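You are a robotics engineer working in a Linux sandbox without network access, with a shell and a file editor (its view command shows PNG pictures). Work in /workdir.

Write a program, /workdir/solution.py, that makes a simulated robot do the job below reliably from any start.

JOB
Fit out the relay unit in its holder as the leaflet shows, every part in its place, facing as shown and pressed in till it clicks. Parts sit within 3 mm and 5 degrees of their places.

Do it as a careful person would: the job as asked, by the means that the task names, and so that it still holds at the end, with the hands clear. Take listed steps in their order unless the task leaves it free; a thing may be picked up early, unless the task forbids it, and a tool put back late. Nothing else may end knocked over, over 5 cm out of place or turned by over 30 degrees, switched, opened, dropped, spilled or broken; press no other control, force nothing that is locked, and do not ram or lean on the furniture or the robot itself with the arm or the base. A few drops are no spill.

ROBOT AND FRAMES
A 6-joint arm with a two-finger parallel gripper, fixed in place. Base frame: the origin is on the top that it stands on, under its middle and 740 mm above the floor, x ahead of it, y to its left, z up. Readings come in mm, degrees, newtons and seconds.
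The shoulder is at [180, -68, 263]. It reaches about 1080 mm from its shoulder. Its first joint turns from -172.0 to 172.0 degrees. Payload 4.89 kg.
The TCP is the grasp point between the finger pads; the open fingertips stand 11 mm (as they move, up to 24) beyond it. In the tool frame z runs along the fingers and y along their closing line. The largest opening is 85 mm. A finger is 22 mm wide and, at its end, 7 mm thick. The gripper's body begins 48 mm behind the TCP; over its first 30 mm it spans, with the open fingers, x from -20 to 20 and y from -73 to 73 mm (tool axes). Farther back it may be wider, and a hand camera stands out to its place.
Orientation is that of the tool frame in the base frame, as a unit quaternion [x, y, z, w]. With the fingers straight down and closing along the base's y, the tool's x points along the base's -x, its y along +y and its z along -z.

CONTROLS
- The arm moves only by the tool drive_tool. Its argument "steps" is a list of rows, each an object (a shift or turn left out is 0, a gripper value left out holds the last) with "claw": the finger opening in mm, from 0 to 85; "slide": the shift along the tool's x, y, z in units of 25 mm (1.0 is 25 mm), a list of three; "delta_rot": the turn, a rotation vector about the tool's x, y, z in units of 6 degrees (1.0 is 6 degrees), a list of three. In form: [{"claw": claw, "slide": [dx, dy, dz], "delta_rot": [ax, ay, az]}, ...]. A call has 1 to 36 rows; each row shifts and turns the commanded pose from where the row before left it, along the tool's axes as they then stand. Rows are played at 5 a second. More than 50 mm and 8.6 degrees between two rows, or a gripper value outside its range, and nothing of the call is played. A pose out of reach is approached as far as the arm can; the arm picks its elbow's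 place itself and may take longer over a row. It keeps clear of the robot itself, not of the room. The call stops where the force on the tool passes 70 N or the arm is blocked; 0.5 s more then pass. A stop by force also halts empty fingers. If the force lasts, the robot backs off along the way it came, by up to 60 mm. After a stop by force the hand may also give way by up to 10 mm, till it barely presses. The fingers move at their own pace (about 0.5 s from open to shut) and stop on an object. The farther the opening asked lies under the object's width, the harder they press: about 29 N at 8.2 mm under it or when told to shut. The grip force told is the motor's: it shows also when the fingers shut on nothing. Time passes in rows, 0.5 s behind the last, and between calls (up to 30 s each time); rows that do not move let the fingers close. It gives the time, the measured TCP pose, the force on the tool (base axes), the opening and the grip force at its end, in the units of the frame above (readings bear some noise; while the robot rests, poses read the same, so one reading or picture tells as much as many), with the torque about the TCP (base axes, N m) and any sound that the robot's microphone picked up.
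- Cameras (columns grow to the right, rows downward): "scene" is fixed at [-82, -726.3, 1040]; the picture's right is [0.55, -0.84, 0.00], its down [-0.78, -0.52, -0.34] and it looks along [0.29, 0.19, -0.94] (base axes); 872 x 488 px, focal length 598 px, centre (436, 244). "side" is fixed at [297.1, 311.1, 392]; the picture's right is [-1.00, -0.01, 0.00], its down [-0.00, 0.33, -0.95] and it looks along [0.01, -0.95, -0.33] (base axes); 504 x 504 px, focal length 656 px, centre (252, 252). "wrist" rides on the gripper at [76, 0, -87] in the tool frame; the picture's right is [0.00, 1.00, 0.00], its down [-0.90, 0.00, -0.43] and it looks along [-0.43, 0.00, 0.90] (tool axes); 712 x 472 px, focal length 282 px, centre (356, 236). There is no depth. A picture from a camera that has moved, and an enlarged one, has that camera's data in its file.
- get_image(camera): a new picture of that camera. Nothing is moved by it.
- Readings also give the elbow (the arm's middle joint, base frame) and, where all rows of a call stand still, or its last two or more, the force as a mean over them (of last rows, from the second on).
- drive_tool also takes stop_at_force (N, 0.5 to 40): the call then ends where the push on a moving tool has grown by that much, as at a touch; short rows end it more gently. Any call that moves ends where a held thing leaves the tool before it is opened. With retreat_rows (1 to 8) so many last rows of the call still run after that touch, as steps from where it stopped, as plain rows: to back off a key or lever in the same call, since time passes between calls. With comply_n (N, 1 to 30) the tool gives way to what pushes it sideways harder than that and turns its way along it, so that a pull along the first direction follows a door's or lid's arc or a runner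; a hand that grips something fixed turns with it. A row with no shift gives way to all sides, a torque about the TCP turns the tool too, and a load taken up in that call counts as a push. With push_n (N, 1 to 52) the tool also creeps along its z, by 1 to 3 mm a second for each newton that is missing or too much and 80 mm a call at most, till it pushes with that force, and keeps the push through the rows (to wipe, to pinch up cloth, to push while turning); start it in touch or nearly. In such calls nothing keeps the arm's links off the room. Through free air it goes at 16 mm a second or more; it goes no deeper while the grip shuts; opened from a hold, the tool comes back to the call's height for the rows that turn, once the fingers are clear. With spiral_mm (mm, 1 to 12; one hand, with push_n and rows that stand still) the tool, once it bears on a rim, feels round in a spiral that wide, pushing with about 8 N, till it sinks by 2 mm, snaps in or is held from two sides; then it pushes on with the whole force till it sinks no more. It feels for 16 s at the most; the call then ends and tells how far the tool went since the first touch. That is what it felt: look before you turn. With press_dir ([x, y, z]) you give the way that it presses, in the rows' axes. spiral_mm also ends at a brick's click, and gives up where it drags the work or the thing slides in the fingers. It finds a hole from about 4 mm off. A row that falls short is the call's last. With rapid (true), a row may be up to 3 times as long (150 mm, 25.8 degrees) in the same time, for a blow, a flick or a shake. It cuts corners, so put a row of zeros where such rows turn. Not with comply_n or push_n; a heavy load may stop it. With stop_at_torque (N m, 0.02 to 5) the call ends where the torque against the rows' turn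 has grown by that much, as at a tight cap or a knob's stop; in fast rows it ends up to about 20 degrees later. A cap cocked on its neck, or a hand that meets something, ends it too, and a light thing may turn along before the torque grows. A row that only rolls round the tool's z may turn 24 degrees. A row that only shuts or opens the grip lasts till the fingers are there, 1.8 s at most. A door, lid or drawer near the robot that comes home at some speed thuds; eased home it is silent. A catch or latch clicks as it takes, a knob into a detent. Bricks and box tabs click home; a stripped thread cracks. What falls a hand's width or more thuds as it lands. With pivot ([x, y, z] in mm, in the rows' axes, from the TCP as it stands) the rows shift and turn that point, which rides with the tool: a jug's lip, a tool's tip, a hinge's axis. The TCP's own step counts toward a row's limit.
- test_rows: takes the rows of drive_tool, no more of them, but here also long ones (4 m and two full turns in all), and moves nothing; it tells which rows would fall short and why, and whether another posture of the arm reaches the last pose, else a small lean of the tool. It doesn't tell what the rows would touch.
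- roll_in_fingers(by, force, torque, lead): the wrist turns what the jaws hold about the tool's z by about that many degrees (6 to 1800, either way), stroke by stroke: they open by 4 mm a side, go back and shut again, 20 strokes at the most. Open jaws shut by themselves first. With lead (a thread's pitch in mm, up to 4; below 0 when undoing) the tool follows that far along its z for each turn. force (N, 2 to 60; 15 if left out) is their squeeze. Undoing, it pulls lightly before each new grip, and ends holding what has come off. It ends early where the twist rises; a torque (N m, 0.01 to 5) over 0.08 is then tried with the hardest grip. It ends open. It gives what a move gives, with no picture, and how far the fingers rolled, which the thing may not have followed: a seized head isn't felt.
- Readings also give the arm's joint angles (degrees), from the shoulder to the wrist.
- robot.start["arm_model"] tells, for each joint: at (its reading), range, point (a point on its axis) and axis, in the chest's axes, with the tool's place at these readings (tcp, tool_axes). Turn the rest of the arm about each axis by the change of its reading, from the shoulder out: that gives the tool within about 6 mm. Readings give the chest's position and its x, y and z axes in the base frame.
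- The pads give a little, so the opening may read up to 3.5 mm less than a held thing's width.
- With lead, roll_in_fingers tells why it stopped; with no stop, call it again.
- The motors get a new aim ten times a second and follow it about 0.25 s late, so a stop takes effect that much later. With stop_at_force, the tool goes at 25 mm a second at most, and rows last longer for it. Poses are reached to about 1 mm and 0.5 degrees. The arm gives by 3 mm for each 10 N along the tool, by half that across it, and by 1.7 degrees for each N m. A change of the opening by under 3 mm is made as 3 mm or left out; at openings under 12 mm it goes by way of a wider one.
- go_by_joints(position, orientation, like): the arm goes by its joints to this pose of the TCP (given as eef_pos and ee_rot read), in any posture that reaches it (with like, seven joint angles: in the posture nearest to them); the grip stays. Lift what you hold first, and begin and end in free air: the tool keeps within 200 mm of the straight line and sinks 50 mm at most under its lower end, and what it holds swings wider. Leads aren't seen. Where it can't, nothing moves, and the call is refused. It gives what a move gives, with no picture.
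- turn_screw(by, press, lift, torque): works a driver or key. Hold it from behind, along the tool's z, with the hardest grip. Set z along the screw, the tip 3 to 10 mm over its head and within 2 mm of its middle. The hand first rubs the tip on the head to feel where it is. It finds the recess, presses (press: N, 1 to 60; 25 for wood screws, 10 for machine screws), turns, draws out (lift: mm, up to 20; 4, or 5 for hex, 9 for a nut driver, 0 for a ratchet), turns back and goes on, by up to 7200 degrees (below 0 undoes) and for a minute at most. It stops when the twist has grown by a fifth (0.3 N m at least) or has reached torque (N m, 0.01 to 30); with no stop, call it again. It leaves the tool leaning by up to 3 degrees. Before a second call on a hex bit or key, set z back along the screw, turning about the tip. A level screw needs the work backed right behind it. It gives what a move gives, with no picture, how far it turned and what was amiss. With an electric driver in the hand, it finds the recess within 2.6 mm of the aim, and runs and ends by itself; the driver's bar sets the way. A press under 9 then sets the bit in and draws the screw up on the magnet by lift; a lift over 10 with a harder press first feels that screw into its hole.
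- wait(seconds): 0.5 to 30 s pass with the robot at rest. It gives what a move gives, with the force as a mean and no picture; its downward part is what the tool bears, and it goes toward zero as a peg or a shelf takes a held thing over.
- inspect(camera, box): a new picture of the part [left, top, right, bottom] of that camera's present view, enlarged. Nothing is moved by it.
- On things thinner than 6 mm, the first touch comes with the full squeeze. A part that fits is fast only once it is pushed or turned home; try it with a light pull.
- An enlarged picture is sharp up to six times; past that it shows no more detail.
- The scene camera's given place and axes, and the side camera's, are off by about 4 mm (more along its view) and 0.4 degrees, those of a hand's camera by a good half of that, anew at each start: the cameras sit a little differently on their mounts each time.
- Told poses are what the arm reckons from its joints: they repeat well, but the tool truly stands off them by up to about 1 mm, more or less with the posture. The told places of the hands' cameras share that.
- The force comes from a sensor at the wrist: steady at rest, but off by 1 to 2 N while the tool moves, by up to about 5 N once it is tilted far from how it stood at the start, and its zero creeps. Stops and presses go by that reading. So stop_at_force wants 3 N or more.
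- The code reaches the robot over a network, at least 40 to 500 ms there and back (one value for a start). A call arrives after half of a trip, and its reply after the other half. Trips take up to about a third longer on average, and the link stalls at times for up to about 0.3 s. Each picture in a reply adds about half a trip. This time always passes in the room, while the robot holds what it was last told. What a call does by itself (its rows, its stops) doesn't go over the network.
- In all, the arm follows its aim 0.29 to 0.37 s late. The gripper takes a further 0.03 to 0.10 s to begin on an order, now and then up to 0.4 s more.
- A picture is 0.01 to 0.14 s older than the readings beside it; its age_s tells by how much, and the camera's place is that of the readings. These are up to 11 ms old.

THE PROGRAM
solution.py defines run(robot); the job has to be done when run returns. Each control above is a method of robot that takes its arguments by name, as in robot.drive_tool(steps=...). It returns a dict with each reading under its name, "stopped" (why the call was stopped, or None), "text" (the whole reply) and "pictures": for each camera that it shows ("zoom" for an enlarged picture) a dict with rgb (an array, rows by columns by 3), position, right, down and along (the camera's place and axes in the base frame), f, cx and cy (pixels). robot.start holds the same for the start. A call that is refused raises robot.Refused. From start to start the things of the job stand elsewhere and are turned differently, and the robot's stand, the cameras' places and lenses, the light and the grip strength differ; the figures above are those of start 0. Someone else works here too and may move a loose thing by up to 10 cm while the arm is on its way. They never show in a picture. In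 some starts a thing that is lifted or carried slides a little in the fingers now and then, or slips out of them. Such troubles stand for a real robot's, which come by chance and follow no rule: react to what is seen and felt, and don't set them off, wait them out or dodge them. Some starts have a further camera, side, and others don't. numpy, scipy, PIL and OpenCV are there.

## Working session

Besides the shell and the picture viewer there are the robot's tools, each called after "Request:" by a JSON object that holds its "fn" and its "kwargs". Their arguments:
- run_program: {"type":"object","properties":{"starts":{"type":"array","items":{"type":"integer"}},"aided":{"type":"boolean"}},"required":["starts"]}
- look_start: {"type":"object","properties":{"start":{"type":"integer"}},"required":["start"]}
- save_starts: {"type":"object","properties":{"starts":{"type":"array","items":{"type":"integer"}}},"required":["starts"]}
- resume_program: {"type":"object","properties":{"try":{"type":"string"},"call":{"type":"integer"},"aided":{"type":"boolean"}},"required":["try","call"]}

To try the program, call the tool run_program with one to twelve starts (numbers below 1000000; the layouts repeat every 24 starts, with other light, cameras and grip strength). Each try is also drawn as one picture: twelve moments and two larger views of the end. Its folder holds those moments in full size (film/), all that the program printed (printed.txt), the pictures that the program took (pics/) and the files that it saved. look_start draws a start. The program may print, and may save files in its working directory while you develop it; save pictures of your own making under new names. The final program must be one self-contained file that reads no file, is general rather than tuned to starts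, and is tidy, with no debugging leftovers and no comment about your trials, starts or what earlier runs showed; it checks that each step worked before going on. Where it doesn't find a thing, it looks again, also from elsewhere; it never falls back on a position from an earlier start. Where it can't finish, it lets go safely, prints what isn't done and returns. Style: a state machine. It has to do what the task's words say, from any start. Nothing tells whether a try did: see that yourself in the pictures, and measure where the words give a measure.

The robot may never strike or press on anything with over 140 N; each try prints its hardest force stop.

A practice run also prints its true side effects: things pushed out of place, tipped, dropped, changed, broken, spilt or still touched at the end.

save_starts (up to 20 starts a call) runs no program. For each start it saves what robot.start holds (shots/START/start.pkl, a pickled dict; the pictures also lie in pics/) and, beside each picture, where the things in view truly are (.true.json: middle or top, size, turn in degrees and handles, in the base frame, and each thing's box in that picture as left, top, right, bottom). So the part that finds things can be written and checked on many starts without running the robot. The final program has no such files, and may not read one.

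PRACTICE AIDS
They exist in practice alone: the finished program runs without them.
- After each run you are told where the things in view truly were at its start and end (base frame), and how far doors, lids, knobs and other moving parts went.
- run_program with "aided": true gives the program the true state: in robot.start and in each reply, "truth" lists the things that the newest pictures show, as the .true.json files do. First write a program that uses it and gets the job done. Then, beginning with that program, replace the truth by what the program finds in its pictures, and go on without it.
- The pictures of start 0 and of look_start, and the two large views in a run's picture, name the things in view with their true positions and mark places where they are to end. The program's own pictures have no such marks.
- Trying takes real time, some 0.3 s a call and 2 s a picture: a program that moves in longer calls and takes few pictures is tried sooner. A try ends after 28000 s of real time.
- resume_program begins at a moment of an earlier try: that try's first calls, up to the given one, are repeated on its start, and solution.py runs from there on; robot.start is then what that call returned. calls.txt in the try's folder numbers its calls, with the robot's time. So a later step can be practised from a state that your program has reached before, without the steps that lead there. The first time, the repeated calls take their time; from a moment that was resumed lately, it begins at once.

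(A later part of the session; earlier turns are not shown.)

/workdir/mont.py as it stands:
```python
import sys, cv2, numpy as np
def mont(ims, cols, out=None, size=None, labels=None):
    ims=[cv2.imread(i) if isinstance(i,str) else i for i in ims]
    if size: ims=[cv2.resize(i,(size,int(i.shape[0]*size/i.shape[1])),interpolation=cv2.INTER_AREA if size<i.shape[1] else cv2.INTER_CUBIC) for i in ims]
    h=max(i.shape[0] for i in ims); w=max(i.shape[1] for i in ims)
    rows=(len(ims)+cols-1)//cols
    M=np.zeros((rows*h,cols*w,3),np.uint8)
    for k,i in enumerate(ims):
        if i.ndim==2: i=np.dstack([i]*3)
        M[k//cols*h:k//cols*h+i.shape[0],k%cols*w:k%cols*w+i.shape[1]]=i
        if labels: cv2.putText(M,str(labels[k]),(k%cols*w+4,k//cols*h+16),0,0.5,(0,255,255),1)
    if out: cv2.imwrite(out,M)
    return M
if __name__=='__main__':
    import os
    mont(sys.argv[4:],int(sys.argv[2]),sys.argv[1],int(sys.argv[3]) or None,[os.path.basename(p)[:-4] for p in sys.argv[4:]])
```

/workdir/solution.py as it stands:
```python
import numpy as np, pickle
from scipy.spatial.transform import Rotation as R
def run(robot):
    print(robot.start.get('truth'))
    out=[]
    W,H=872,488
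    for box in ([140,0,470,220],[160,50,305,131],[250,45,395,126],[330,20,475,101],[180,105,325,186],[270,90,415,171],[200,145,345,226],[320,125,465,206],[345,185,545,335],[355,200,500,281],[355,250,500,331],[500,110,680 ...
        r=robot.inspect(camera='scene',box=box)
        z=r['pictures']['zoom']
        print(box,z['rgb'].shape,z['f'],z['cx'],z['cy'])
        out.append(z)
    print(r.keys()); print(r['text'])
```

View /workdir/v/a.png

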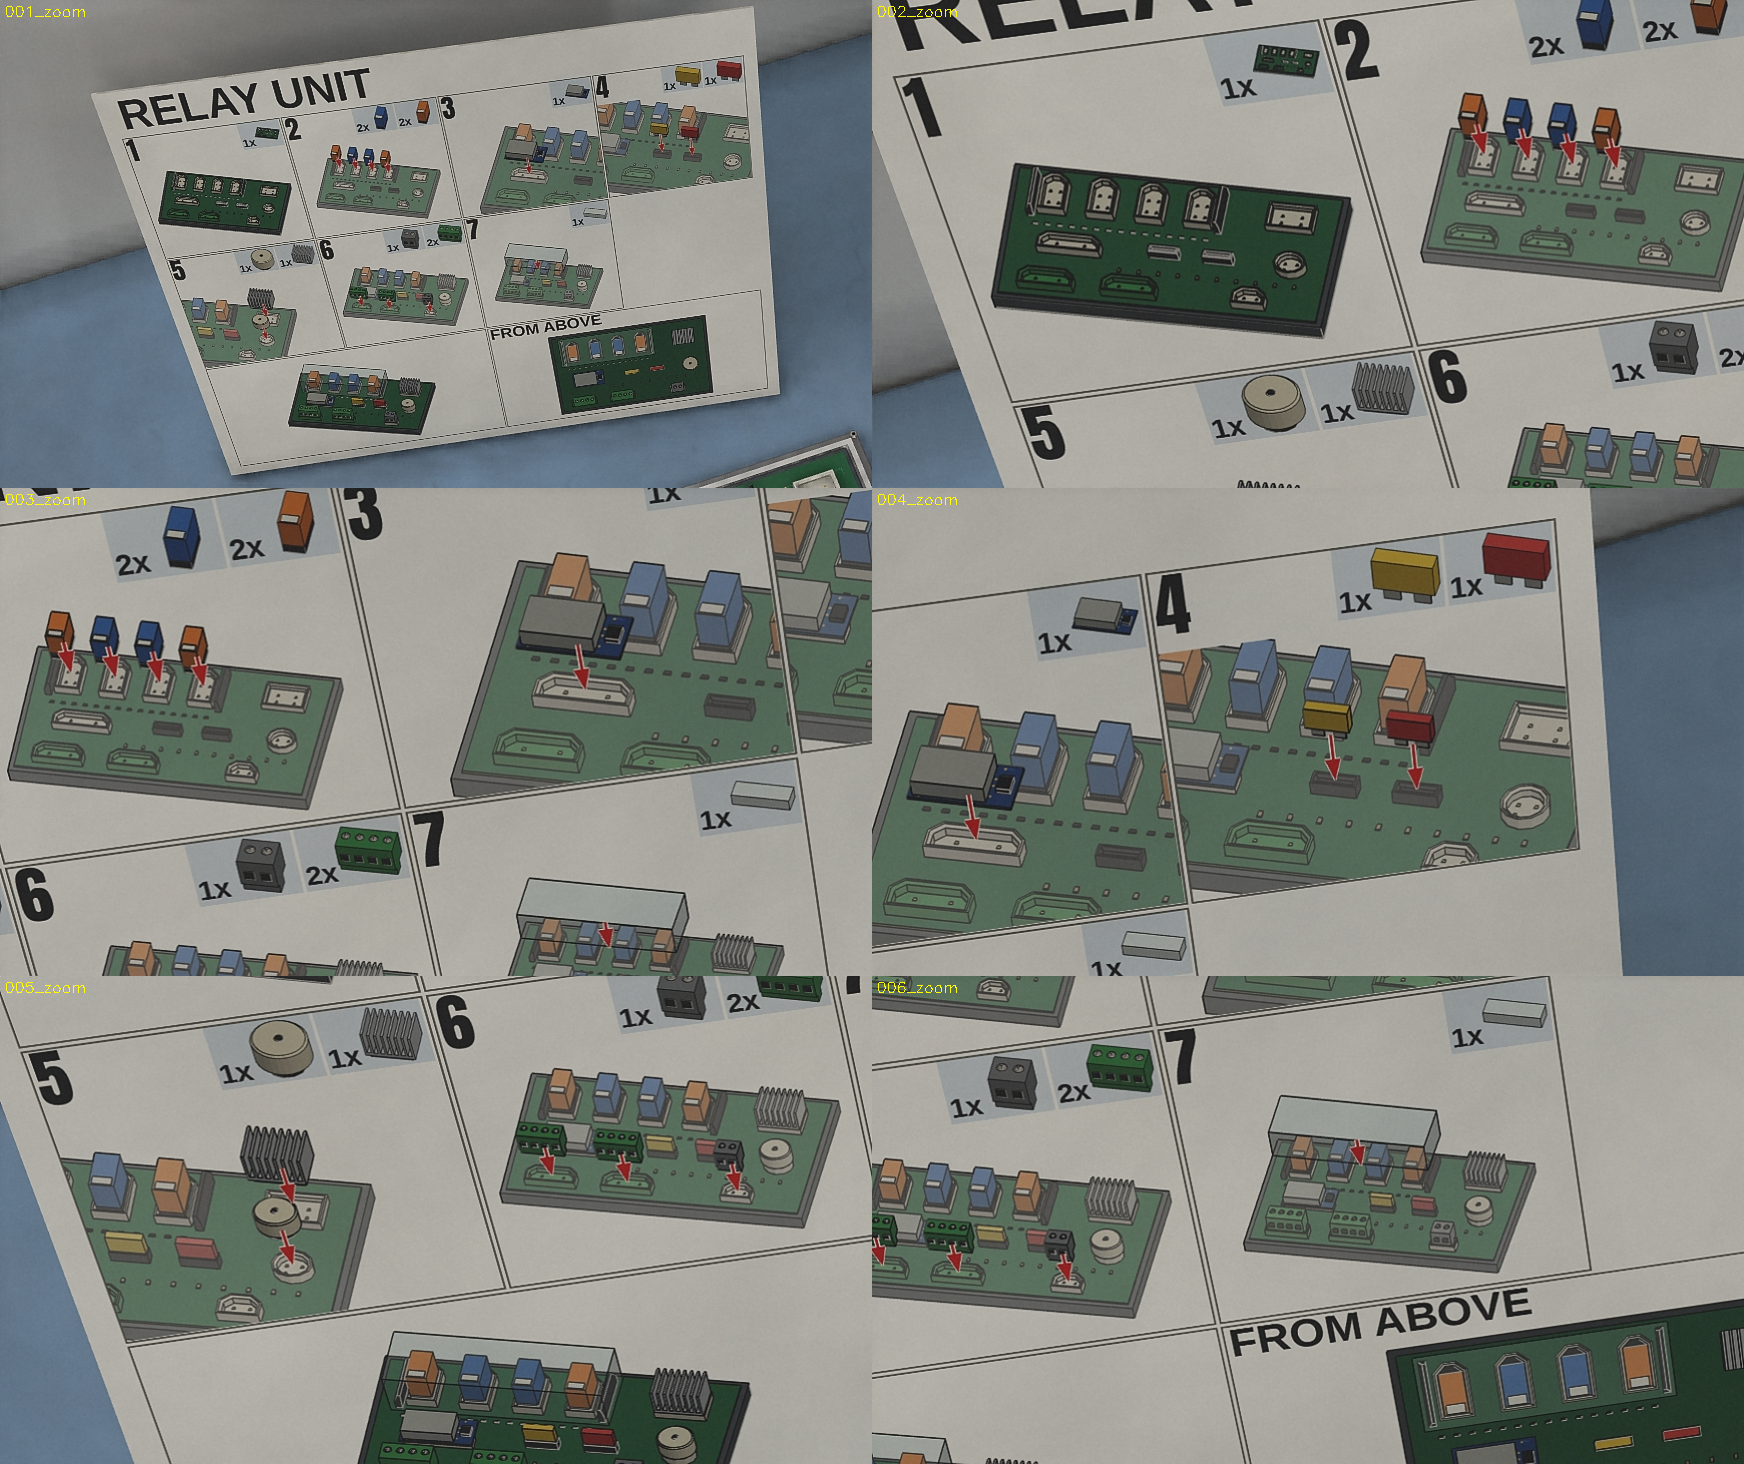

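View /workdir/v/b.png

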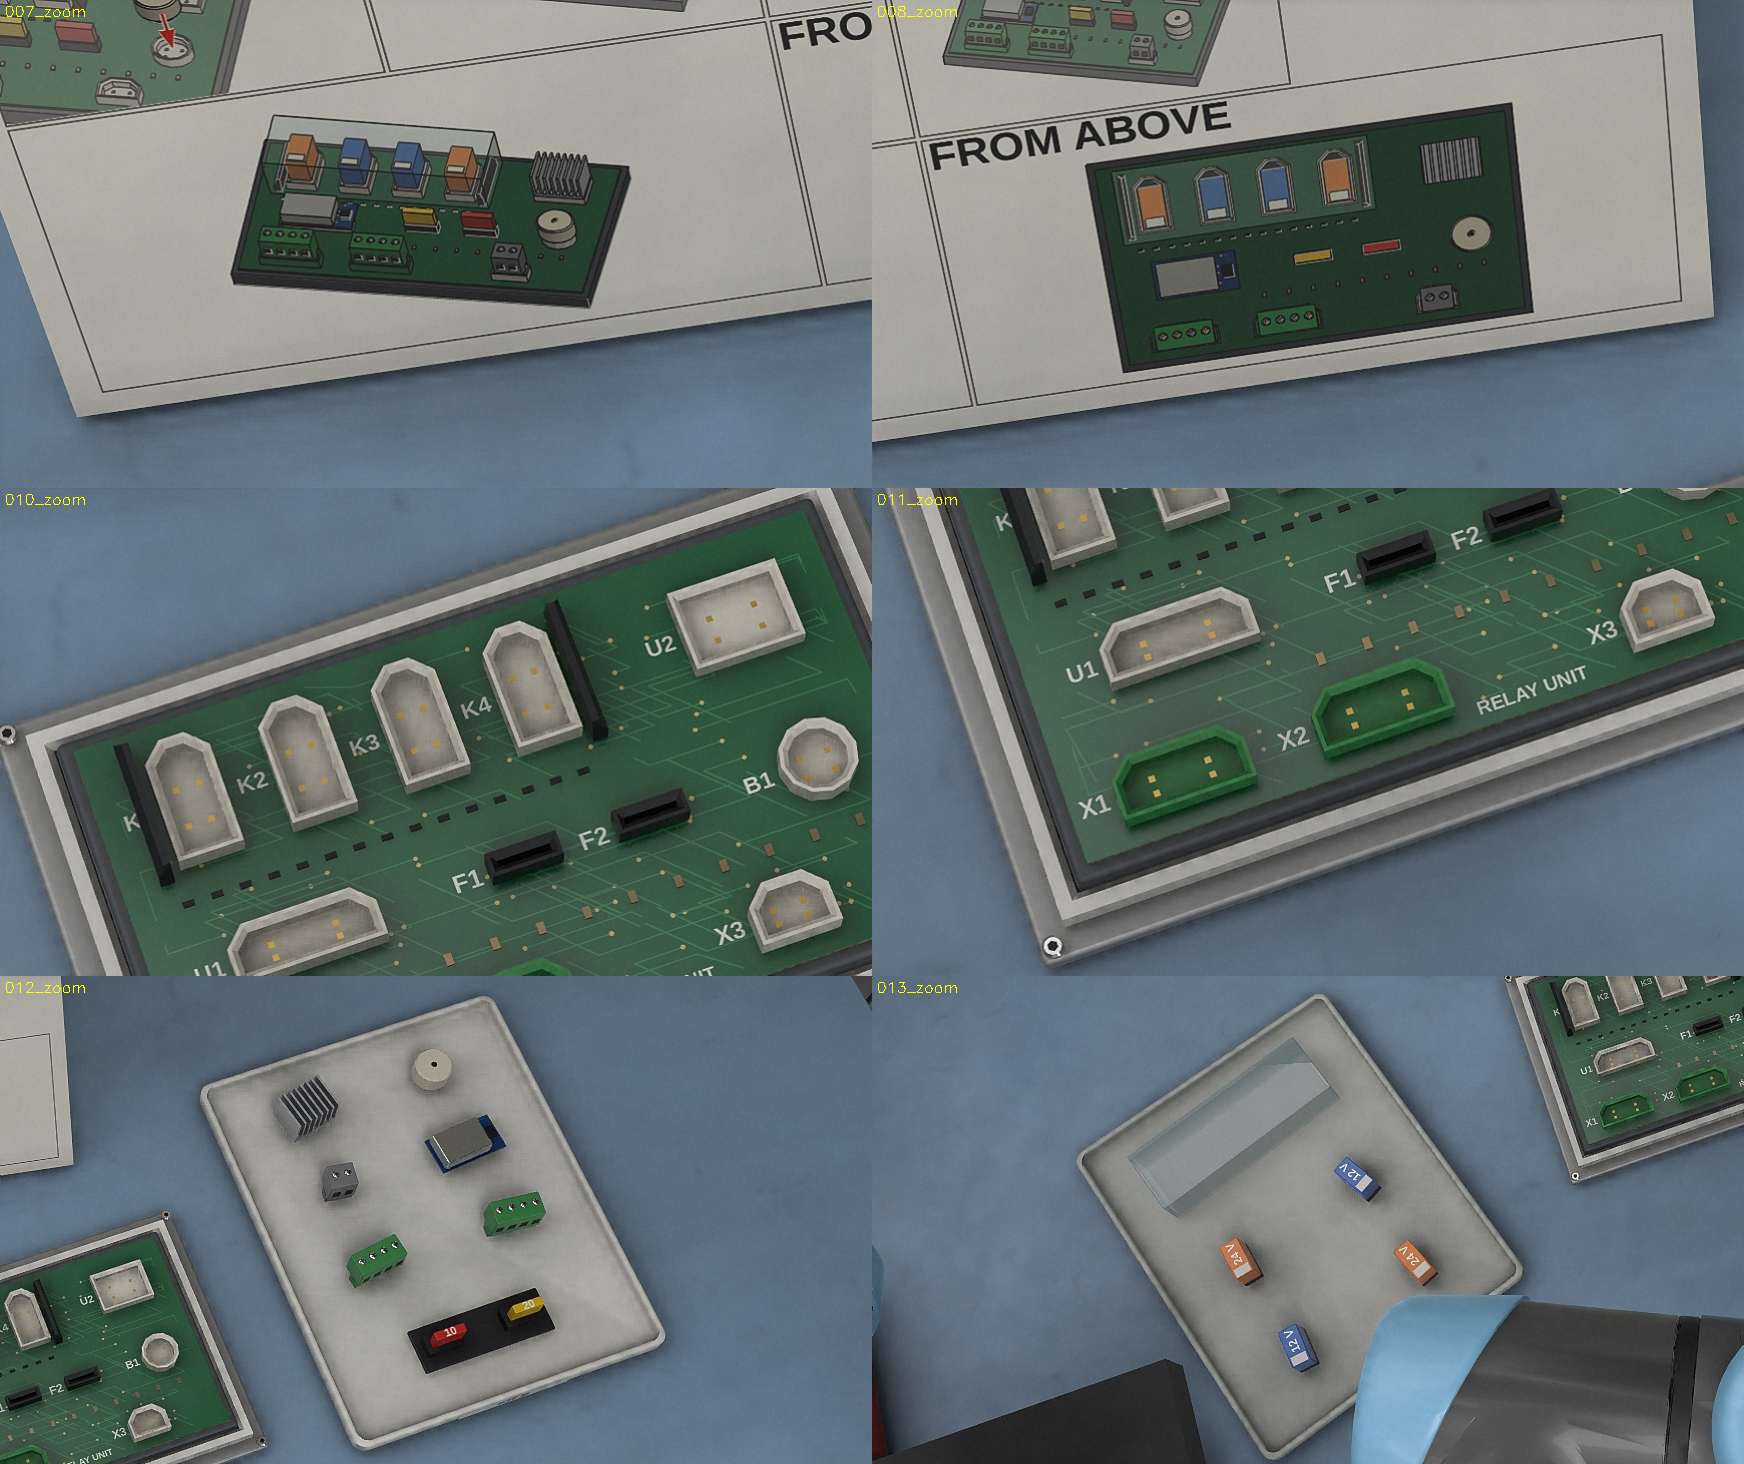

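```bash
cd /workdir; cat > base_explore.py <<'EOF'
import numpy as np, pickle, time
from scipy.spatial.transform import Rotation as R
def Rz(d): return R.from_euler('z',d,degrees=True).as_matrix()
DOWN=np.diag([-1.,1,-1])
def tool(yaw,pitch=0): return Rz(yaw)@DOWN@R.from_euler('y',pitch,degrees=True).as_matrix()
class Arm:
    def __init__(s,robot):
        s.r=robot; s.take(robot.start)
    def take(s,o):
        s.o=o
        if 'eef_pos' in o:
            s.p=np.array(o['eef_pos'],float); s.R=R.from_quat(o['ee_rot']).as_matrix()
        return o
    def rows(s,p,Rm,step=45,claw=None,p0=None,R0=None):
        p0=s.p if p0 is None else p0; R0=s.R if R0 is None else R0
        rv=R.from_matrix(R0.T@Rm).as_rotvec(degrees=True); d=np.array(p)-p0
        n=int(max(1,np.ceil(np.linalg.norm(d)/step),np.ceil(np.linalg.norm(rv)/8)))
        out=[]
        for i in range(n):
            Ri=R0@R.from_rotvec(rv*i/n,degrees=True).as_matrix()
            row={'slide':(Ri.T@d/n/25).tolist(),'delta_rot':(rv/n/6).tolist()}
            if claw is not None: row['claw']=float(claw)
            out.append(row)
        return out
    def go(s,p,Rm,claw=None,step=45,still=0,**kw):
        rows=s.rows(p,Rm,step,claw)+[{'slide':[0,0,0]}]*still
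        t=time.time()
        while rows:
            o=s.take(s.r.drive_tool(steps=rows[:36],**kw)); rows=rows[36:]
        e=R.from_matrix(Rm.T@s.R).as_rotvec(degrees=True)
        print('go',np.round(p,1),'err',(s.p-p).round(2),e.round(2),'F',o['force'],'op',o['opening'],o['gripper_force'],o['stopped'],'t',o['t'],'real %.1f'%(time.time()-t),list(o['pictures']))
        return o
def project(c,P):
    d=np.atleast_2d(P)-c['position']; z=d@c['along']
    return np.c_[c['cx']+c['f']*(d@c['right'])/z,c['cy']+c['f']*(d@c['down'])/z]
EOF
cat base_explore.py > solution.py; cat >> solution.py <<'EOF'
def run(robot):
    a=Arm(robot)
    a.go([200,-600,200],tool(0))
    print(a.o['text'])
    a.go([200,-600,200],tool(0))
    print(robot.wait(seconds=0.5)['text'])
    def shot(P,half=None):
        t=time.time()
        o=robot.get_image(camera='wrist'); c=o['pictures']['wrist']
        print(o['text'],{k:v for k,v in c.items() if k!='rgb'},time.time()-t)
        if half:
            u,v=project(c,P)[0]; w=half*c['f']/np.dot(P-c['position'],c['along']); h=w*472/712
            t=time.time()
            o=robot.inspect(camera='wrist',box=[int(u-w),int(v-h),int(u+w),int(v+h)])
            print(o['text'],{k:v for k,v in o['pictures']['zoom'].items() if k!='rgb'},time.time()-t)
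    B=np.array([273,-600,20.])
    shot(B,130)
    a.go([273,-600,120],tool(0)); shot(B,130)
    a.go([300,-600,80],tool(0)); shot(B,130)
    a.go([300,-600,80],tool(0),claw=30); shot(B,130)
    a.go([300,-600,80],tool(0),claw=0); shot(B,130)
    a.go([300,-600,180],tool(0,25.5),claw=85); shot(B,130)
    a.go([300,-600,180],tool(0,0),claw=85)
    robot.get_image(camera='side'); robot.get_image(camera='scene')
EOF
```

```text
(no output)
```

Request:
{"fn": "run_program", "kwargs": {"starts": [1], "aided": true}}

```text
start 1: the program ran to its end; ended at 15 s after 23 calls; force stops 0; side effects: none; picture: runs/004_start1/film.png
truly, at the start (base frame, mm): power relay middle [177.0, -361.0, 18.0], turned -66.0 degrees; power relay middle [149.0, -276.0, 18.0], turned -82.0 degrees; power relay middle [243.0, -340.0, 18.0], turned -58.0 degrees; power relay middle [216.0, -254.0, 18.0], turned -77.0 degrees; blade fuse middle [218.0, -845.0, 17.0], turned -90.0 degrees; blade fuse middle [218.0, -895.0, 17.0], turned -90.0 degrees; terminal block middle [276.0, -825.0, 16.0], turned -82.0 degrees; terminal block middle [276.0, -915.0, 16.0], turned -96.0 degrees; supply block middle [331.0, -825.0, 16.0], turned -98.0 degrees; processor module middle [331.0, -910.0, 13.0], turned -85.0 degrees; heat sink middle [383.0, -825.0, 17.0], turned -78.0 degrees; buzzer middle [383.0, -910.0, 14.0], turned -90.0 degrees; relay guard middle [303.0, -274.0, 21.0], turned -70.0 degrees; relay unit middle [273.0, -600.0, 18.0], turned -90.0 degrees; relay kit tray middle [234.0, -296.0, 6.0], turned -72.0 degrees
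truly, at the end (base frame, mm): power relay middle [177.0, -361.0, 18.0], turned -66.0 degrees; power relay middle [149.0, -276.0, 18.0], turned -82.0 degrees; power relay middle [243.0, -340.0, 18.0], turned -58.0 degrees; power relay middle [216.0, -254.0, 18.0], turned -77.0 degrees; blade fuse middle [218.0, -845.0, 17.0], turned -90.0 degrees; blade fuse middle [218.0, -895.0, 17.0], turned -90.0 degrees; terminal block middle [276.0, -825.0, 16.0], turned -82.0 degrees; terminal block middle [276.0, -915.0, 16.0], turned -96.0 degrees; supply block middle [331.0, -825.0, 16.0], turned -98.0 degrees; processor module middle [331.0, -910.0, 13.0], turned -85.0 degrees; heat sink middle [383.0, -825.0, 17.0], turned -78.0 degrees; buzzer middle [383.0, -910.0, 14.0], turned -90.0 degrees; relay guard middle [303.0, -274.0, 21.0], turned -70.0 degrees; relay unit middle [273.0, -600.0, 18.0], turned -90.0 degrees; leaflet middle [533.0, -491.0, 133.0], turned -100.0 degrees; small parts tray middle [298.0, -870.0, 6.0], turned -90.0 degrees
282.2, 'cx': 356.0, 'cy': 236.0, 'age_s': 0.033} 1.2877285480499268
1.48 times; it has an f, cx and cy of its own {'position': array([ 224.5, -601.1,  166.5]), 'right': array([ 4.0e-04,  1.0e+00, -1.3e-03]), 'down': array([9.003e-01, 2.000e-04, 4.354e-01]), 'along': array([ 0.4354, -0.0012, -0.9003]), 'f': 418.9, 'cx': 353.8, 'cy': 292.4, 'age_s': 0.049} 1.1754512786865234
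go [ 300 -600   80] err [0.  0.6 0. ] [ 0.46 -0.23  0.  ] F [0.1, 0.7, -0.1] op 29.9 0.1 None t 9.4 real 1.2 []
taken {'position': array([ 225.3, -598.9,  166.7]), 'right': array([ 0.001 ,  1.    , -0.0095]), 'down': array([0.9013, 0.0033, 0.4331]), 'along': array([ 0.4331, -0.0089, -0.9013]), 'f': 282.2, 'cx': 356.0, 'cy': 236.0, 'age_s': 0.055} 1.4548254013061523
1.48 times; it has an f, cx and cy of its own {'position': array([ 225.3, -598.9,  166.6]), 'right': array([ 0.001 ,  1.    , -0.0094]), 'down': array([0.9013, 0.0032, 0.4331]), 'along': array([ 0.4331, -0.0089, -0.9013]), 'f': 418.6, 'cx': 356.0, 'cy': 292.4, 'age_s': 0.025} 1.5831482410430908
go [ 300 -600   80] err [-0.1 -0.4 -0.4] [-0.23  0.23  0.  ] F [1.0, 0.8, -0.1] op 0.0 30.9 None t 10.6 real 0.8 []
taken {'position': array([ 225.4, -600.7,  166.8]), 'right': array([8.0e-04, 1.0e+00, 2.1e-03]), 'down': array([ 0.9036, -0.0016,  0.4283]), 'along': array([ 0.4283,  0.0015, -0.9036]), 'f': 282.2, 'cx': 356.0, 'cy': 236.0, 'age_s': 0.03} 1.2948763370513916
1.48 times; it has an f, cx and cy of its own {'position': array([ 225.4, -600.7,  166.8]), 'right': array([8.0e-04, 1.0e+00, 1.9e-03]), 'down': array([ 0.9036, -0.0015,  0.4283]), 'along': array([ 0.4283,  0.0014, -0.9036]), 'f': 418.9, 'cx': 355.3, 'cy': 290.9, 'age_s': 0.033} 1.1612753868103027
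go [ 300 -600  180] err [-0.4  0.   0.5] [ 0.09 -0.21  0.14] F [-0.3, 0.1, -0.2] op 85.2 0.0 None t 12.5 real 1.5 []
taken {'position': array([ 269.8, -599.7,  291.4]), 'right': array([ 0.0021,  1.    , -0.0022]), 'down': array([ 1.    , -0.0021,  0.0026]), 'along': array([ 0.0026, -0.0022, -1.    ]), 'f': 282.2, 'cx': 356.0, 'cy': 236.0, 'age_s': 0.046} 1.7113816738128662
2.62 times; it has an f, cx and cy of its own {'position': array([ 269.9, -599.8,  291.4]), 'right': array([ 0.0022,  1.    , -0.0019]), 'down': array([ 1.    , -0.0022,  0.0021]), 'along': array([ 0.0021, -0.0019, -1.    ]), 'f': 740.0, 'cx': 356.0, 'cy': 230.8, 'age_s': 0.039} 1.6647913455963135
go [ 300 -600  180] err [ 0.5  0.1 -0.2] [0.   0.46 0.  ] F [0.6, 0.7, 0.7] op 85.2 0.1 None t 14.4 real 0.9 []
```

```bash
cd /workdir; cat runs/004_start1/printed.txt | cut -c1-330; ls runs/004_start1/pics/*.png; python3 mont.py v/a.png 3 0 runs/004_start1/pics/0{0[1-9],1[0-2]}*.png
```

```text
go [ 200 -600  200] err [0.3 0.5 0. ] [-0.11  0.11  0.  ] F [0.0, 0.5, 1.2] op 85.2 0.1 None t 2.1 real 1.6 []
t: 2.1
eef_pos: [200.3, -599.5, 200.0]
ee_rot: [0.0, 1.0, 0.001, -0.001]
force: [0.0, 0.5, 1.2]
wrist_torque: [-0.08, 0.03, 0.01]
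opening: 85.2
gripper_force: 0.1
joint angles: [-89.4, 23.6, 0.0, 98.8, 122.4, 90.1, -89.4]
elbow: [68.9, -170.0, 652.0]
joints allow a turn about the tool's z of: [260.0, -80.0]
chest position: [0.1, 0.1, 262.9]
chest axes: [[1.0, 0.0001, 0.0], [-0.0001, 1.0, 0.0], [0.0, 0.0, 1.0]]
go [ 200 -600  200] err [-0.4 -0.5  0. ] [0. 0. 0.] F [0.6, 0.3, 1.2] op 85.2 0.0 None t 3.1 real 0.7 []
t: 4.2
eef_pos: [199.6, -600.5, 200.0]
ee_rot: [0.0, 1.0, 0.0, 0.0]
force: [0.5, 0.1, 1.2]
mean force: [0.4, 0.26, 1.37]
wrist_torque: [-0.03, 0.1, 0.0]
opening: 85.2
gripper_force: 0.0
joint angles: [-89.4, 23.7, 0.0, 98.7, 122.4, 90.0, -89.5]
elbow: [69.0, -171.1, 651.8]
chest position: [0.1, 0.1, 262.9]
chest axes: [[1.0, 0.0, 0.0], [0.0, 1.0, 0.0], [0.0, 0.0, 1.0]]
taken {'position': array([ 125.1, -600.7,  286.8]), 'right': array([ 5.e-04,  1.e+00, -4.e-04]), 'down': array([ 9.026e-01, -3.000e-04,  4.305e-01]), 'along': array([ 4.305e-01, -6.000e-04, -9.026e-01]), 'f': 282.2, 'cx': 356.0, 'cy': 236.0, 'age_s': 0.028} 1.5914700031280518
2.95 times; it has an f, cx and cy of its own {'position': array([ 125.1, -600.7,  286.8]), 'right': array([ 5.e-04,  1.e+00, -4.e-04]), 'down': array([ 9.027e-01, -4.000e-04,  4.304e-01]), 'along': array([ 4.304e-01, -6.000e-04, -9.027e-01]), 'f': 832.5, 'cx': 354.5, 'cy': 185.8, 'age_s': 0.045} 1.3085927963256836
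go [ 273 -600  120] err [ 0.7  0.5 -0.4] [-0.11  0.11  0.  ] F [0.3, 0.2, -0.4] op 85.2 0.1 None t 5.8 real 1.0 []
taken {'position': array([ 199. , -599.8,  206.7]), 'right': array([4.e-04, 1.e+00, 4.e-04]), 'down': array([ 9.032e-01, -6.000e-04,  4.294e-01]), 'along': array([ 4.294e-01,  3.000e-04, -9.032e-01]), 'f': 282.2, 'cx': 356.0, 'cy': 236.0, 'age_s': 0.049} 1.8952162265777588
1.94 times; it has an f, cx and cy of its own {'position': array([ 198.8, -599.8,  206.7]), 'right': array([ 4.e-04,  1.e+00, -1.e-04]), 'down': array([ 9.028e-01, -3.000e-04,  4.301e-01]), 'along': array([ 4.301e-01, -2.000e-04, -9.028e-01]), 'f': 548.1, 'cx': 357.9, 'cy': 273.9, 'age_s': 0.032} 1.2522592544555664
go [ 300 -600   80] err [-0.1 -1.3  0.7] [ 0.   -0.23  0.  ] F [0.0, 0.9, 0.7] op 85.2 0.0 None t 7.4 real 0.9 []
taken {'position': array([ 224.7, -601.1,  166.7]), 'right': array([ 4.e-04,  1.e+00, -1.e-03]), 'down': array([9.005e-01, 1.000e-04, 4.349e-01]), 'along': array([ 0.4349, -0.001 , -0.9005]), 'f': 282.2, 'cx': 356.0, 'cy': 236.0, 'age_s': 0.033} 1.2877285480499268
1.48 times; it has an f, cx and cy of its own {'position': array([ 224.5, -601.1,  166.5]), 'right': array([ 4.0e-04,  1.0e+00, -1.3e-03]), 'down': array([9.003e-01, 2.000e-04, 4.354e-01]), 'along': array([ 0.4354, -0.0012, -0.9003]), 'f': 418.9, 'cx': 353.8, 'cy': 292.4, 'age_s': 0.049} 1.1754512786865234
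go [ 300 -600   80] err [0.  0.6 0. ] [ 0.46 -0.23  0.  ] F [0.1, 0.7, -0.1] op 29.9 0.1 None t 9.4 real 1.2 []
taken {'position': array([ 225.3, -598.9,  166.7]), 'right': array([ 0.001 ,  1.    , -0.0095]), 'down': array([0.9013, 0.0033, 0.4331]), 'along': array([ 0.4331, -0.0089, -0.9013]), 'f': 282.2, 'cx': 356.0, 'cy': 236.0, 'age_s': 0.055} 1.4548254013061523
1.48 times; it has an f, cx and cy of its own {'position': array([ 225.3, -598.9,  166.6]), 'right': array([ 0.001 ,  1.    , -0.0094]), 'down': array([0.9013, 0.0032, 0.4331]), 'along': array([ 0.4331, -0.0089, -0.9013]), 'f': 418.6, 'cx': 356.0, 'cy': 292.4, 'age_s': 0.025} 1.5831482410430908
go [ 300 -600   80] err [-0.1 -0.4 -0.4] [-0.23  0.23  0.  ] F [1.0, 0.8, -0.1] op 0.0 30.9 None t 10.6 real 0.8 []
taken {'position': array([ 225.4, -600.7,  166.8]), 'right': array([8.0e-04, 1.0e+00, 2.1e-03]), 'down': array([ 0.9036, -0.0016,  0.4283]), 'along': array([ 0.4283,  0.0015, -0.9036]), 'f': 282.2, 'cx': 356.0, 'cy': 236.0, 'age_s': 0.03} 1.2948763370513916
1.48 times; it has an f, cx and cy of its own {'position': array([ 225.4, -600.7,  166.8]), 'right': array([8.0e-04, 1.0e+00, 1.9e-03]), 'down': array([ 0.9036, -0.0015,  0.4283]), 'along': array([ 0.4283,  0.0014, -0.9036]), 'f': 418.9, 'cx': 355.3, 'cy': 290.9, 'age_s': 0.033} 1.1612753868103027
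go [ 300 -600  180] err [-0.4  0.   0.5] [ 0.09 -0.21  0.14] F [-0.3, 0.1, -0.2] op 85.2 0.0 None t 12.5 real 1.5 []
taken {'position': array([ 269.8, -599.7,  291.4]), 'right': array([ 0.0021,  1.    , -0.0022]), 'down': array([ 1.    , -0.0021,  0.0026]), 'along': array([ 0.0026, -0.0022, -1.    ]), 'f': 282.2, 'cx': 356.0, 'cy': 236.0, 'age_s': 0.046} 1.7113816738128662
2.62 times; it has an f, cx and cy of its own {'position': array([ 269.9, -599.8,  291.4]), 'right': array([ 0.0022,  1.    , -0.0019]), 'down': array([ 1.    , -0.0022,  0.0021]), 'along': array([ 0.0021, -0.0019, -1.    ]), 'f': 740.0, 'cx': 356.0, 'cy': 230.8, 'age_s': 0.039} 1.6647913455963135
go [ 300 -600  180] err [ 0.5  0.1 -0.2] [0.   0.46 0.  ] F [0.6, 0.7, 0.7] op 85.2 0.1 None t 14.4 real 0.9 []
runs/004_start1/pics/000_scene.png
runs/004_start1/pics/000_side.png
runs/004_start1/pics/000_wrist.png
runs/004_start1/pics/004_wrist.png
runs/004_start1/pics/005_zoom.png
runs/004_start1/pics/008_wrist.png
runs/004_start1/pics/009_zoom.png
runs/004_start1/pics/011_wrist.png
runs/004_start1/pics/012_zoom.png
runs/004_start1/pics/014_wrist.png
runs/004_start1/pics/015_zoom.png
runs/004_start1/pics/017_wrist.png
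runs/004_start1/pics/018_zoom.png
runs/004_start1/pics/021_wrist.png
runs/004_start1/pics/022_zoom.png
runs/004_start1/pics/024_side.png
runs/004_start1/pics/025_scene.png
```

View /workdir/v/a.png

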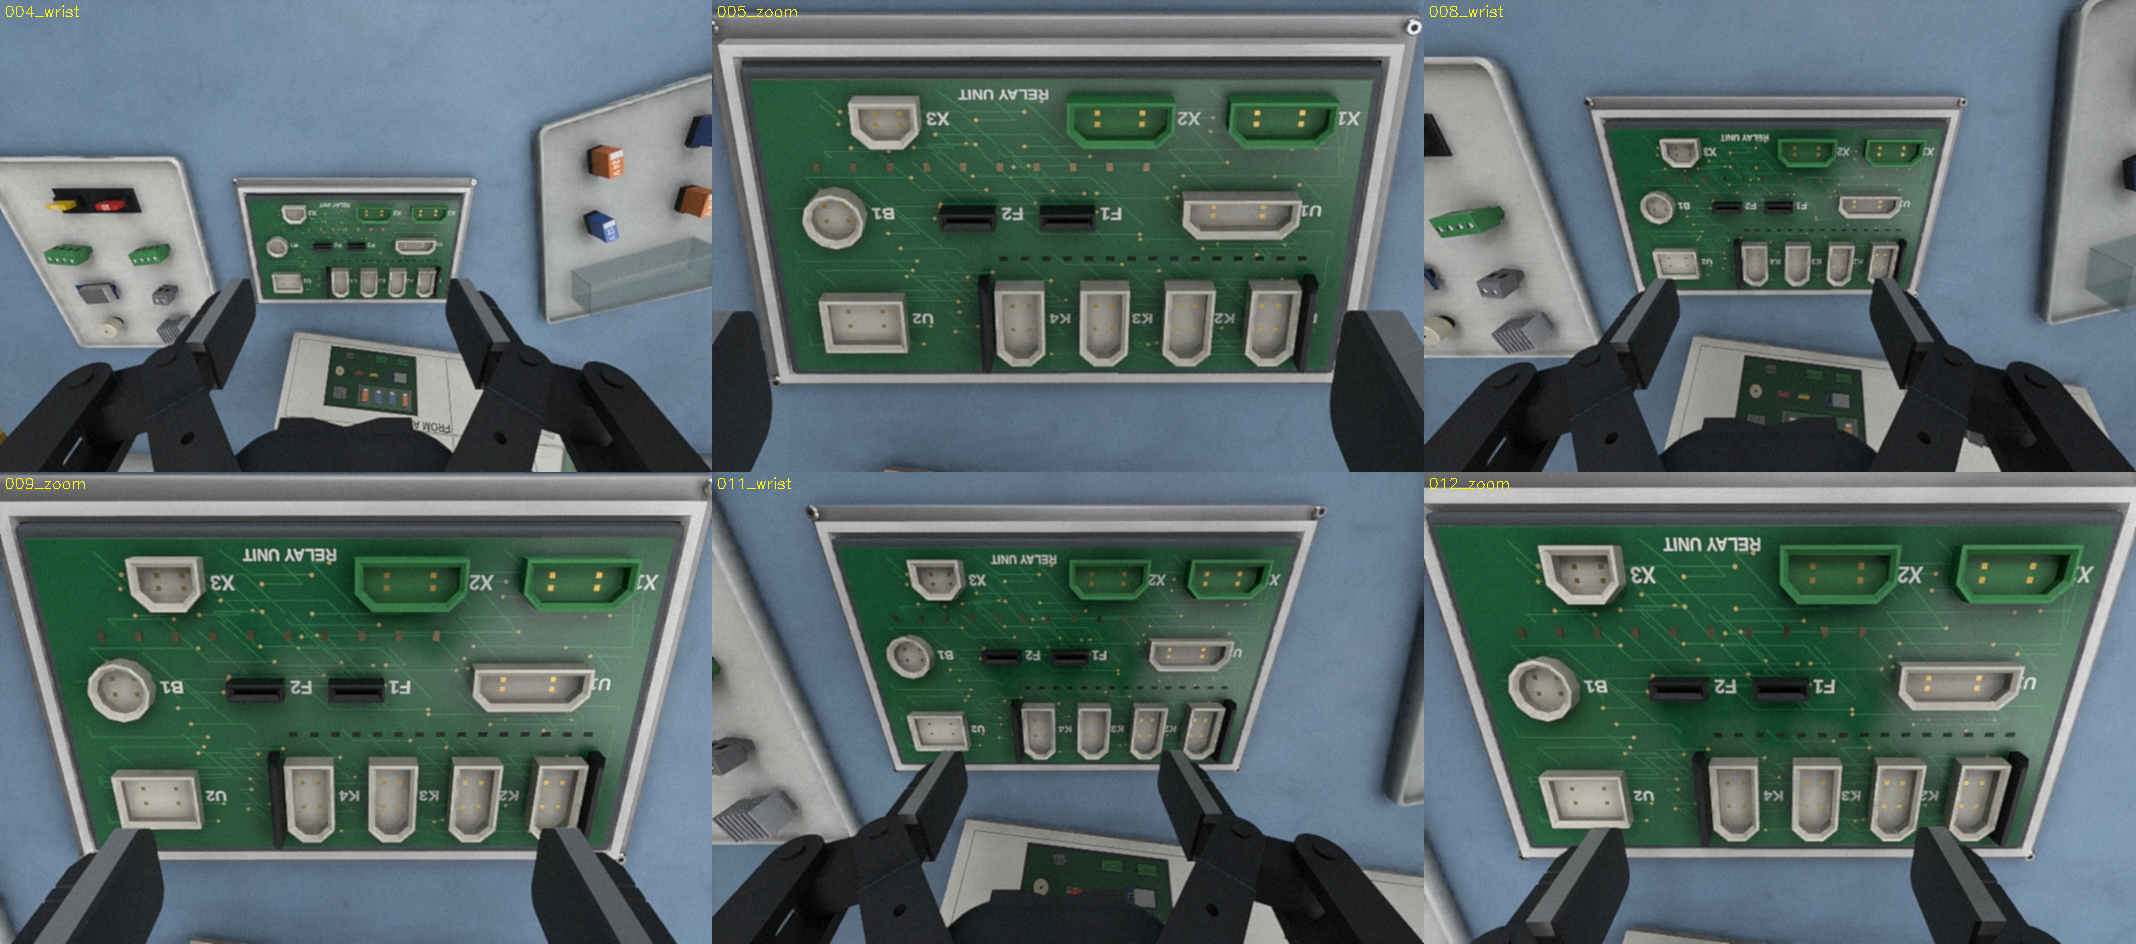

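```bash
cd /workdir; cat > t1.py <<'EOF'
import pickle, numpy as np, cv2
from scipy.spatial.transform import Rotation as R
from mont import mont
np.set_printoptions(precision=2,suppress=True,linewidth=200)
ims=[]
for s in range(24):
    d=pickle.load(open(f'shots/{s}/start.pkl','rb'))
    c=d['pictures']['wrist']; Rt=R.from_quat(d['ee_rot']).as_matrix()
    Rc=Rt.T@np.c_[c['right'],c['down'],c['along']]
    a=np.radians(25.5)
    N=np.array([[0,1,0],[-np.cos(a),0,-np.sin(a)],[-np.sin(a),0,np.cos(a)]]).T
    print(s,Rt.T@(c['position']-d['eef_pos']),R.from_matrix(N.T@Rc).as_rotvec(degrees=True),d['opening'])
    im=c['rgb'][260:380,180:300,::-1]
    ims.append(cv2.resize(im,None,fx=2.5,fy=2.5,interpolation=cv2.INTER_CUBIC))
    cv2.line(ims[-1],(0,53),(300,53),(0,0,255),1);cv2.line(ims[-1],(189,0),(189,300),(0,0,255),1)
mont(ims,6,'v/a.png',labels=list(range(24)))
EOF
python3 t1.py
```

```text
0 [ 75.5   -0.85 -87.  ] [0.   0.02 0.08] 85.3
1 [ 74.6  -0.3 -86.8] [ 0.   -0.03  0.  ] 85.2
2 [ 75.1  -1.1 -86.7] [0.06 0.06 0.04] 85.1
3 [ 74.5  -0.5 -86.7] [ 0.03 -0.01  0.06] 85.2
4 [ 74.4   0.2 -86.8] [0.04 0.   0.05] 85.2
5 [ 77.   -0.2 -86.8] [-0.06  0.02  0.02] 85.1
6 [ 76.     0.93 -87.  ] [ 0.08 -0.05  0.06] 85.2
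7 [ 76.07  -1.15 -86.54] [-0.08  0.11  0.05] 85.2
8 [ 76.2   1.1 -86.7] [-0.05  0.13 -0.03] 85.3
9 [ 76.5   1.1 -87.2] [ 0.06 -0.02  0.1 ] 85.3
10 [ 75.3   0.6 -86.6] [ 0.04 -0.06  0.02] 85.3
11 [ 75.7    1.33 -86.7 ] [-0.03  0.12  0.14] 85.0
12 [ 76.68   0.95 -86.95] [-0.04  0.07 -0.01] 85.3
13 [ 74.3   0.5 -86.8] [ 0.03 -0.07 -0.02] 85.3
14 [ 75.6    0.85 -87.  ] [ 0.03  0.08 -0.  ] 85.1
15 [ 76.96  -0.84 -86.99] [ 0.03 -0.12  0.  ] 85.2
16 [ 75.9  -1.3 -86.8] [ 0.06 -0.    0.03] 85.1
17 [ 75.7   -1.32 -86.8 ] [-0.04  0.    0.03] 85.1
18 [ 74.2    0.65 -86.5 ] [ 0.   -0.06 -0.  ] 85.1
19 [ 74.3  -0.3 -87. ] [ 0.01 -0.02 -0.06] 85.2
20 [ 74.4    0.75 -86.9 ] [ 0.01 -0.05  0.1 ] 85.3
21 [ 76.6   -0.65 -86.4 ] [-0.07 -0.08  0.06] 85.2
22 [ 76.6   -0.05 -86.7 ] [ 0.04 -0.03  0.03] 85.2
23 [ 75.3   -0.95 -86.8 ] [ 0.02 -0.05 -0.02] 85.2
```

View /workdir/v/a.png

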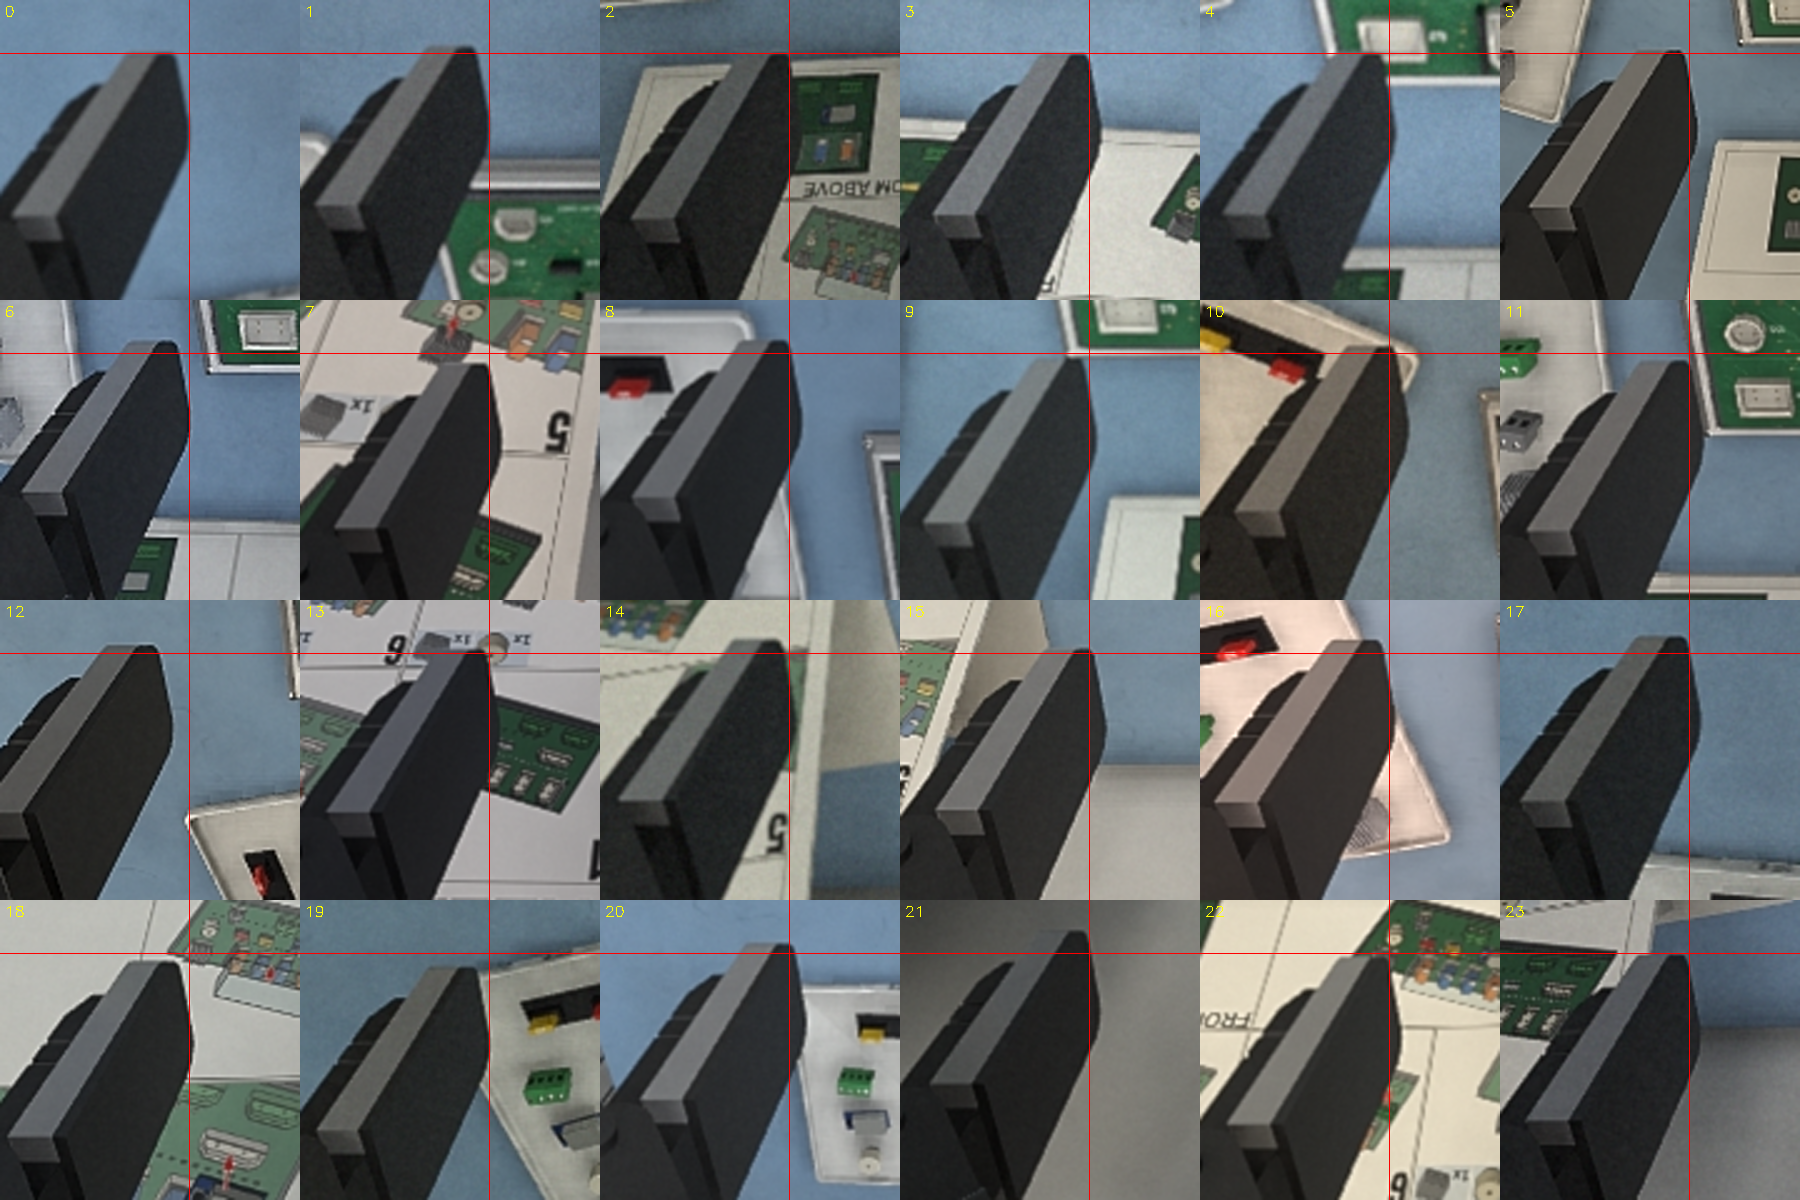

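```bash
cd /workdir; cat > base_explore.py <<'EOF'
import numpy as np, pickle, time
from scipy.spatial.transform import Rotation as R
np.set_printoptions(precision=2,suppress=True,linewidth=200)
def Rz(d): return R.from_euler('z',d,degrees=True).as_matrix()
DOWN=np.diag([-1.,1,-1])
def tool(yaw,pitch=0): return Rz(yaw)@DOWN@R.from_euler('y',pitch,degrees=True).as_matrix()
class Arm:
    def __init__(s,robot):
        s.r=robot; s.take(robot.start); s.cp=s.p.copy(); s.cR=s.R.copy(); s.log=[]
    def take(s,o):
        s.o=o
        if 'eef_pos' in o:
            s.p=np.array(o['eef_pos'],float); s.R=R.from_quat(o['ee_rot']).as_matrix()
        return o
    def rows(s,p,Rm,step=45,claw=None):
        p0=s.cp; R0=s.cR
        rv=R.from_matrix(R0.T@Rm).as_rotvec(degrees=True); d=np.array(p)-p0
        n=int(max(1,np.ceil(np.linalg.norm(d)/step),np.ceil(np.linalg.norm(rv)/8)))
        out=[]
        for i in range(n):
            Ri=R0@R.from_rotvec(rv*i/n,degrees=True).as_matrix()
            row={'slide':(Ri.T@d/n/25).tolist(),'delta_rot':(rv/n/6).tolist()}
            if claw is not None: row['claw']=float(claw)
            out.append(row)
        s.cp=np.array(p,float); s.cR=Rm.copy()
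        return out
    def go(s,p,Rm,claw=None,step=45,still=2,**kw):
        rows=s.rows(p,Rm,step,claw)+[{'slide':[0,0,0]}]*still
        t=time.time()
        while rows:
            o=s.take(s.r.drive_tool(steps=rows[:36],**kw)); rows=rows[36:]
        e=R.from_matrix(s.R@Rm.T).as_rotvec(degrees=True)
        print('go',np.round(p,1),'err',(s.p-p).round(2),e.round(2),'F',o['force'],'op',o['opening'],o['gripper_force'],o['stopped'],'t',o['t'],'real %.1f'%(time.time()-t))
        if o['stopped']: print(o['text']); s.cp=s.p.copy(); s.cR=s.R.copy()
        return o
    def cam(s):
        a=np.radians(25.5); N=np.array([[0,1,0],[-np.cos(a),0,-np.sin(a)],[-np.sin(a),0,np.cos(a)]]).T
        M=s.R@N
        return dict(position=s.p+s.R@[75.5,0,-86.8],right=M[:,0],down=M[:,1],along=M[:,2],f=282.2,cx=356,cy=236)
    def shot(s,P=None,half=None,tag=None):
        if half:
            c=s.cam(); P=np.array(P,float)
            u,v=project(c,P)[0]; w=max(60,half*c['f']/np.dot(P-c['position'],c['along'])); h=w*472/712
            z=s.r.inspect(camera='wrist',box=[int(max(0,u-w)),int(max(0,v-h)),int(min(712,u+w)),int(min(472,v+h))])['pictures']['zoom']
        else: z=s.r.get_image(camera='wrist')['pictures']['wrist']
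        s.log.append(dict(z,p=s.p,R=s.R,cp=s.cp,cR=s.cR,tag=tag,opening=s.o['opening'],joints=s.o['joint angles']))
        return z
    def save(s,name='log.pkl'): pickle.dump(s.log,open(name,'wb'))
def project(c,P):
    d=np.atleast_2d(P)-c['position']; z=d@c['along']
    return np.c_[c['cx']+c['f']*(d@c['right'])/z,c['cy']+c['f']*(d@c['down'])/z]
EOF
cat base_explore.py > solution.py; cat >> solution.py <<'EOF'
def run(robot):
    a=Arm(robot)
    B=np.array([273,-600,20.])
    def look(P,yaw,pitch,d,half,tag,off=0):
        Rm=tool(yaw,pitch)
        al=np.radians(25.5+off); ray=np.array([-np.sin(al),0,np.cos(al)])
        p=np.array(P)-Rm@(np.array([75.5,0,-86.8])+d*ray)
        a.go(p,Rm); a.shot(P,half,tag)
    a.go([250,-600,200],tool(0))
    for yaw,pitch,d in ((0,0,220),(0,25.5,220),(-45,0,220),(-90,0,230),(-90,25.5,230),(-135,0,230),(-180,25.5,230),(-180,0,260),(-90,-15,230),(0,-15,220),(50,0,220)):
        look(B,yaw,pitch,d,130,'board',-5)
    for u in (-70,0,70):
        for v in (-30,30):
            P=B+[v,-u,0]
            look(P,0,25.5,165,45,'top')
    for u in (-70,0,70):
        for v in (-30,30):
            P=B+[v,-u,0]
            look(P,-90,-12,165,45,'side')
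    for u in (-70,0,70):
        for v in (-30,30):
            P=B+[v,-u,0]
            look(P,0,-12,165,45,'front')
    a.go([250,-600,200],tool(0))
    a.go([250,-350,200],tool(0)); a.shot(tag='ped')
    a.go([250,-350,200],tool(70)); a.shot(tag='ped')
    a.go([250,-350,200],tool(-40)); a.shot(tag='ped')
    robot.get_image(camera='side')
    a.save()
EOF
```

```text
(no output)
```

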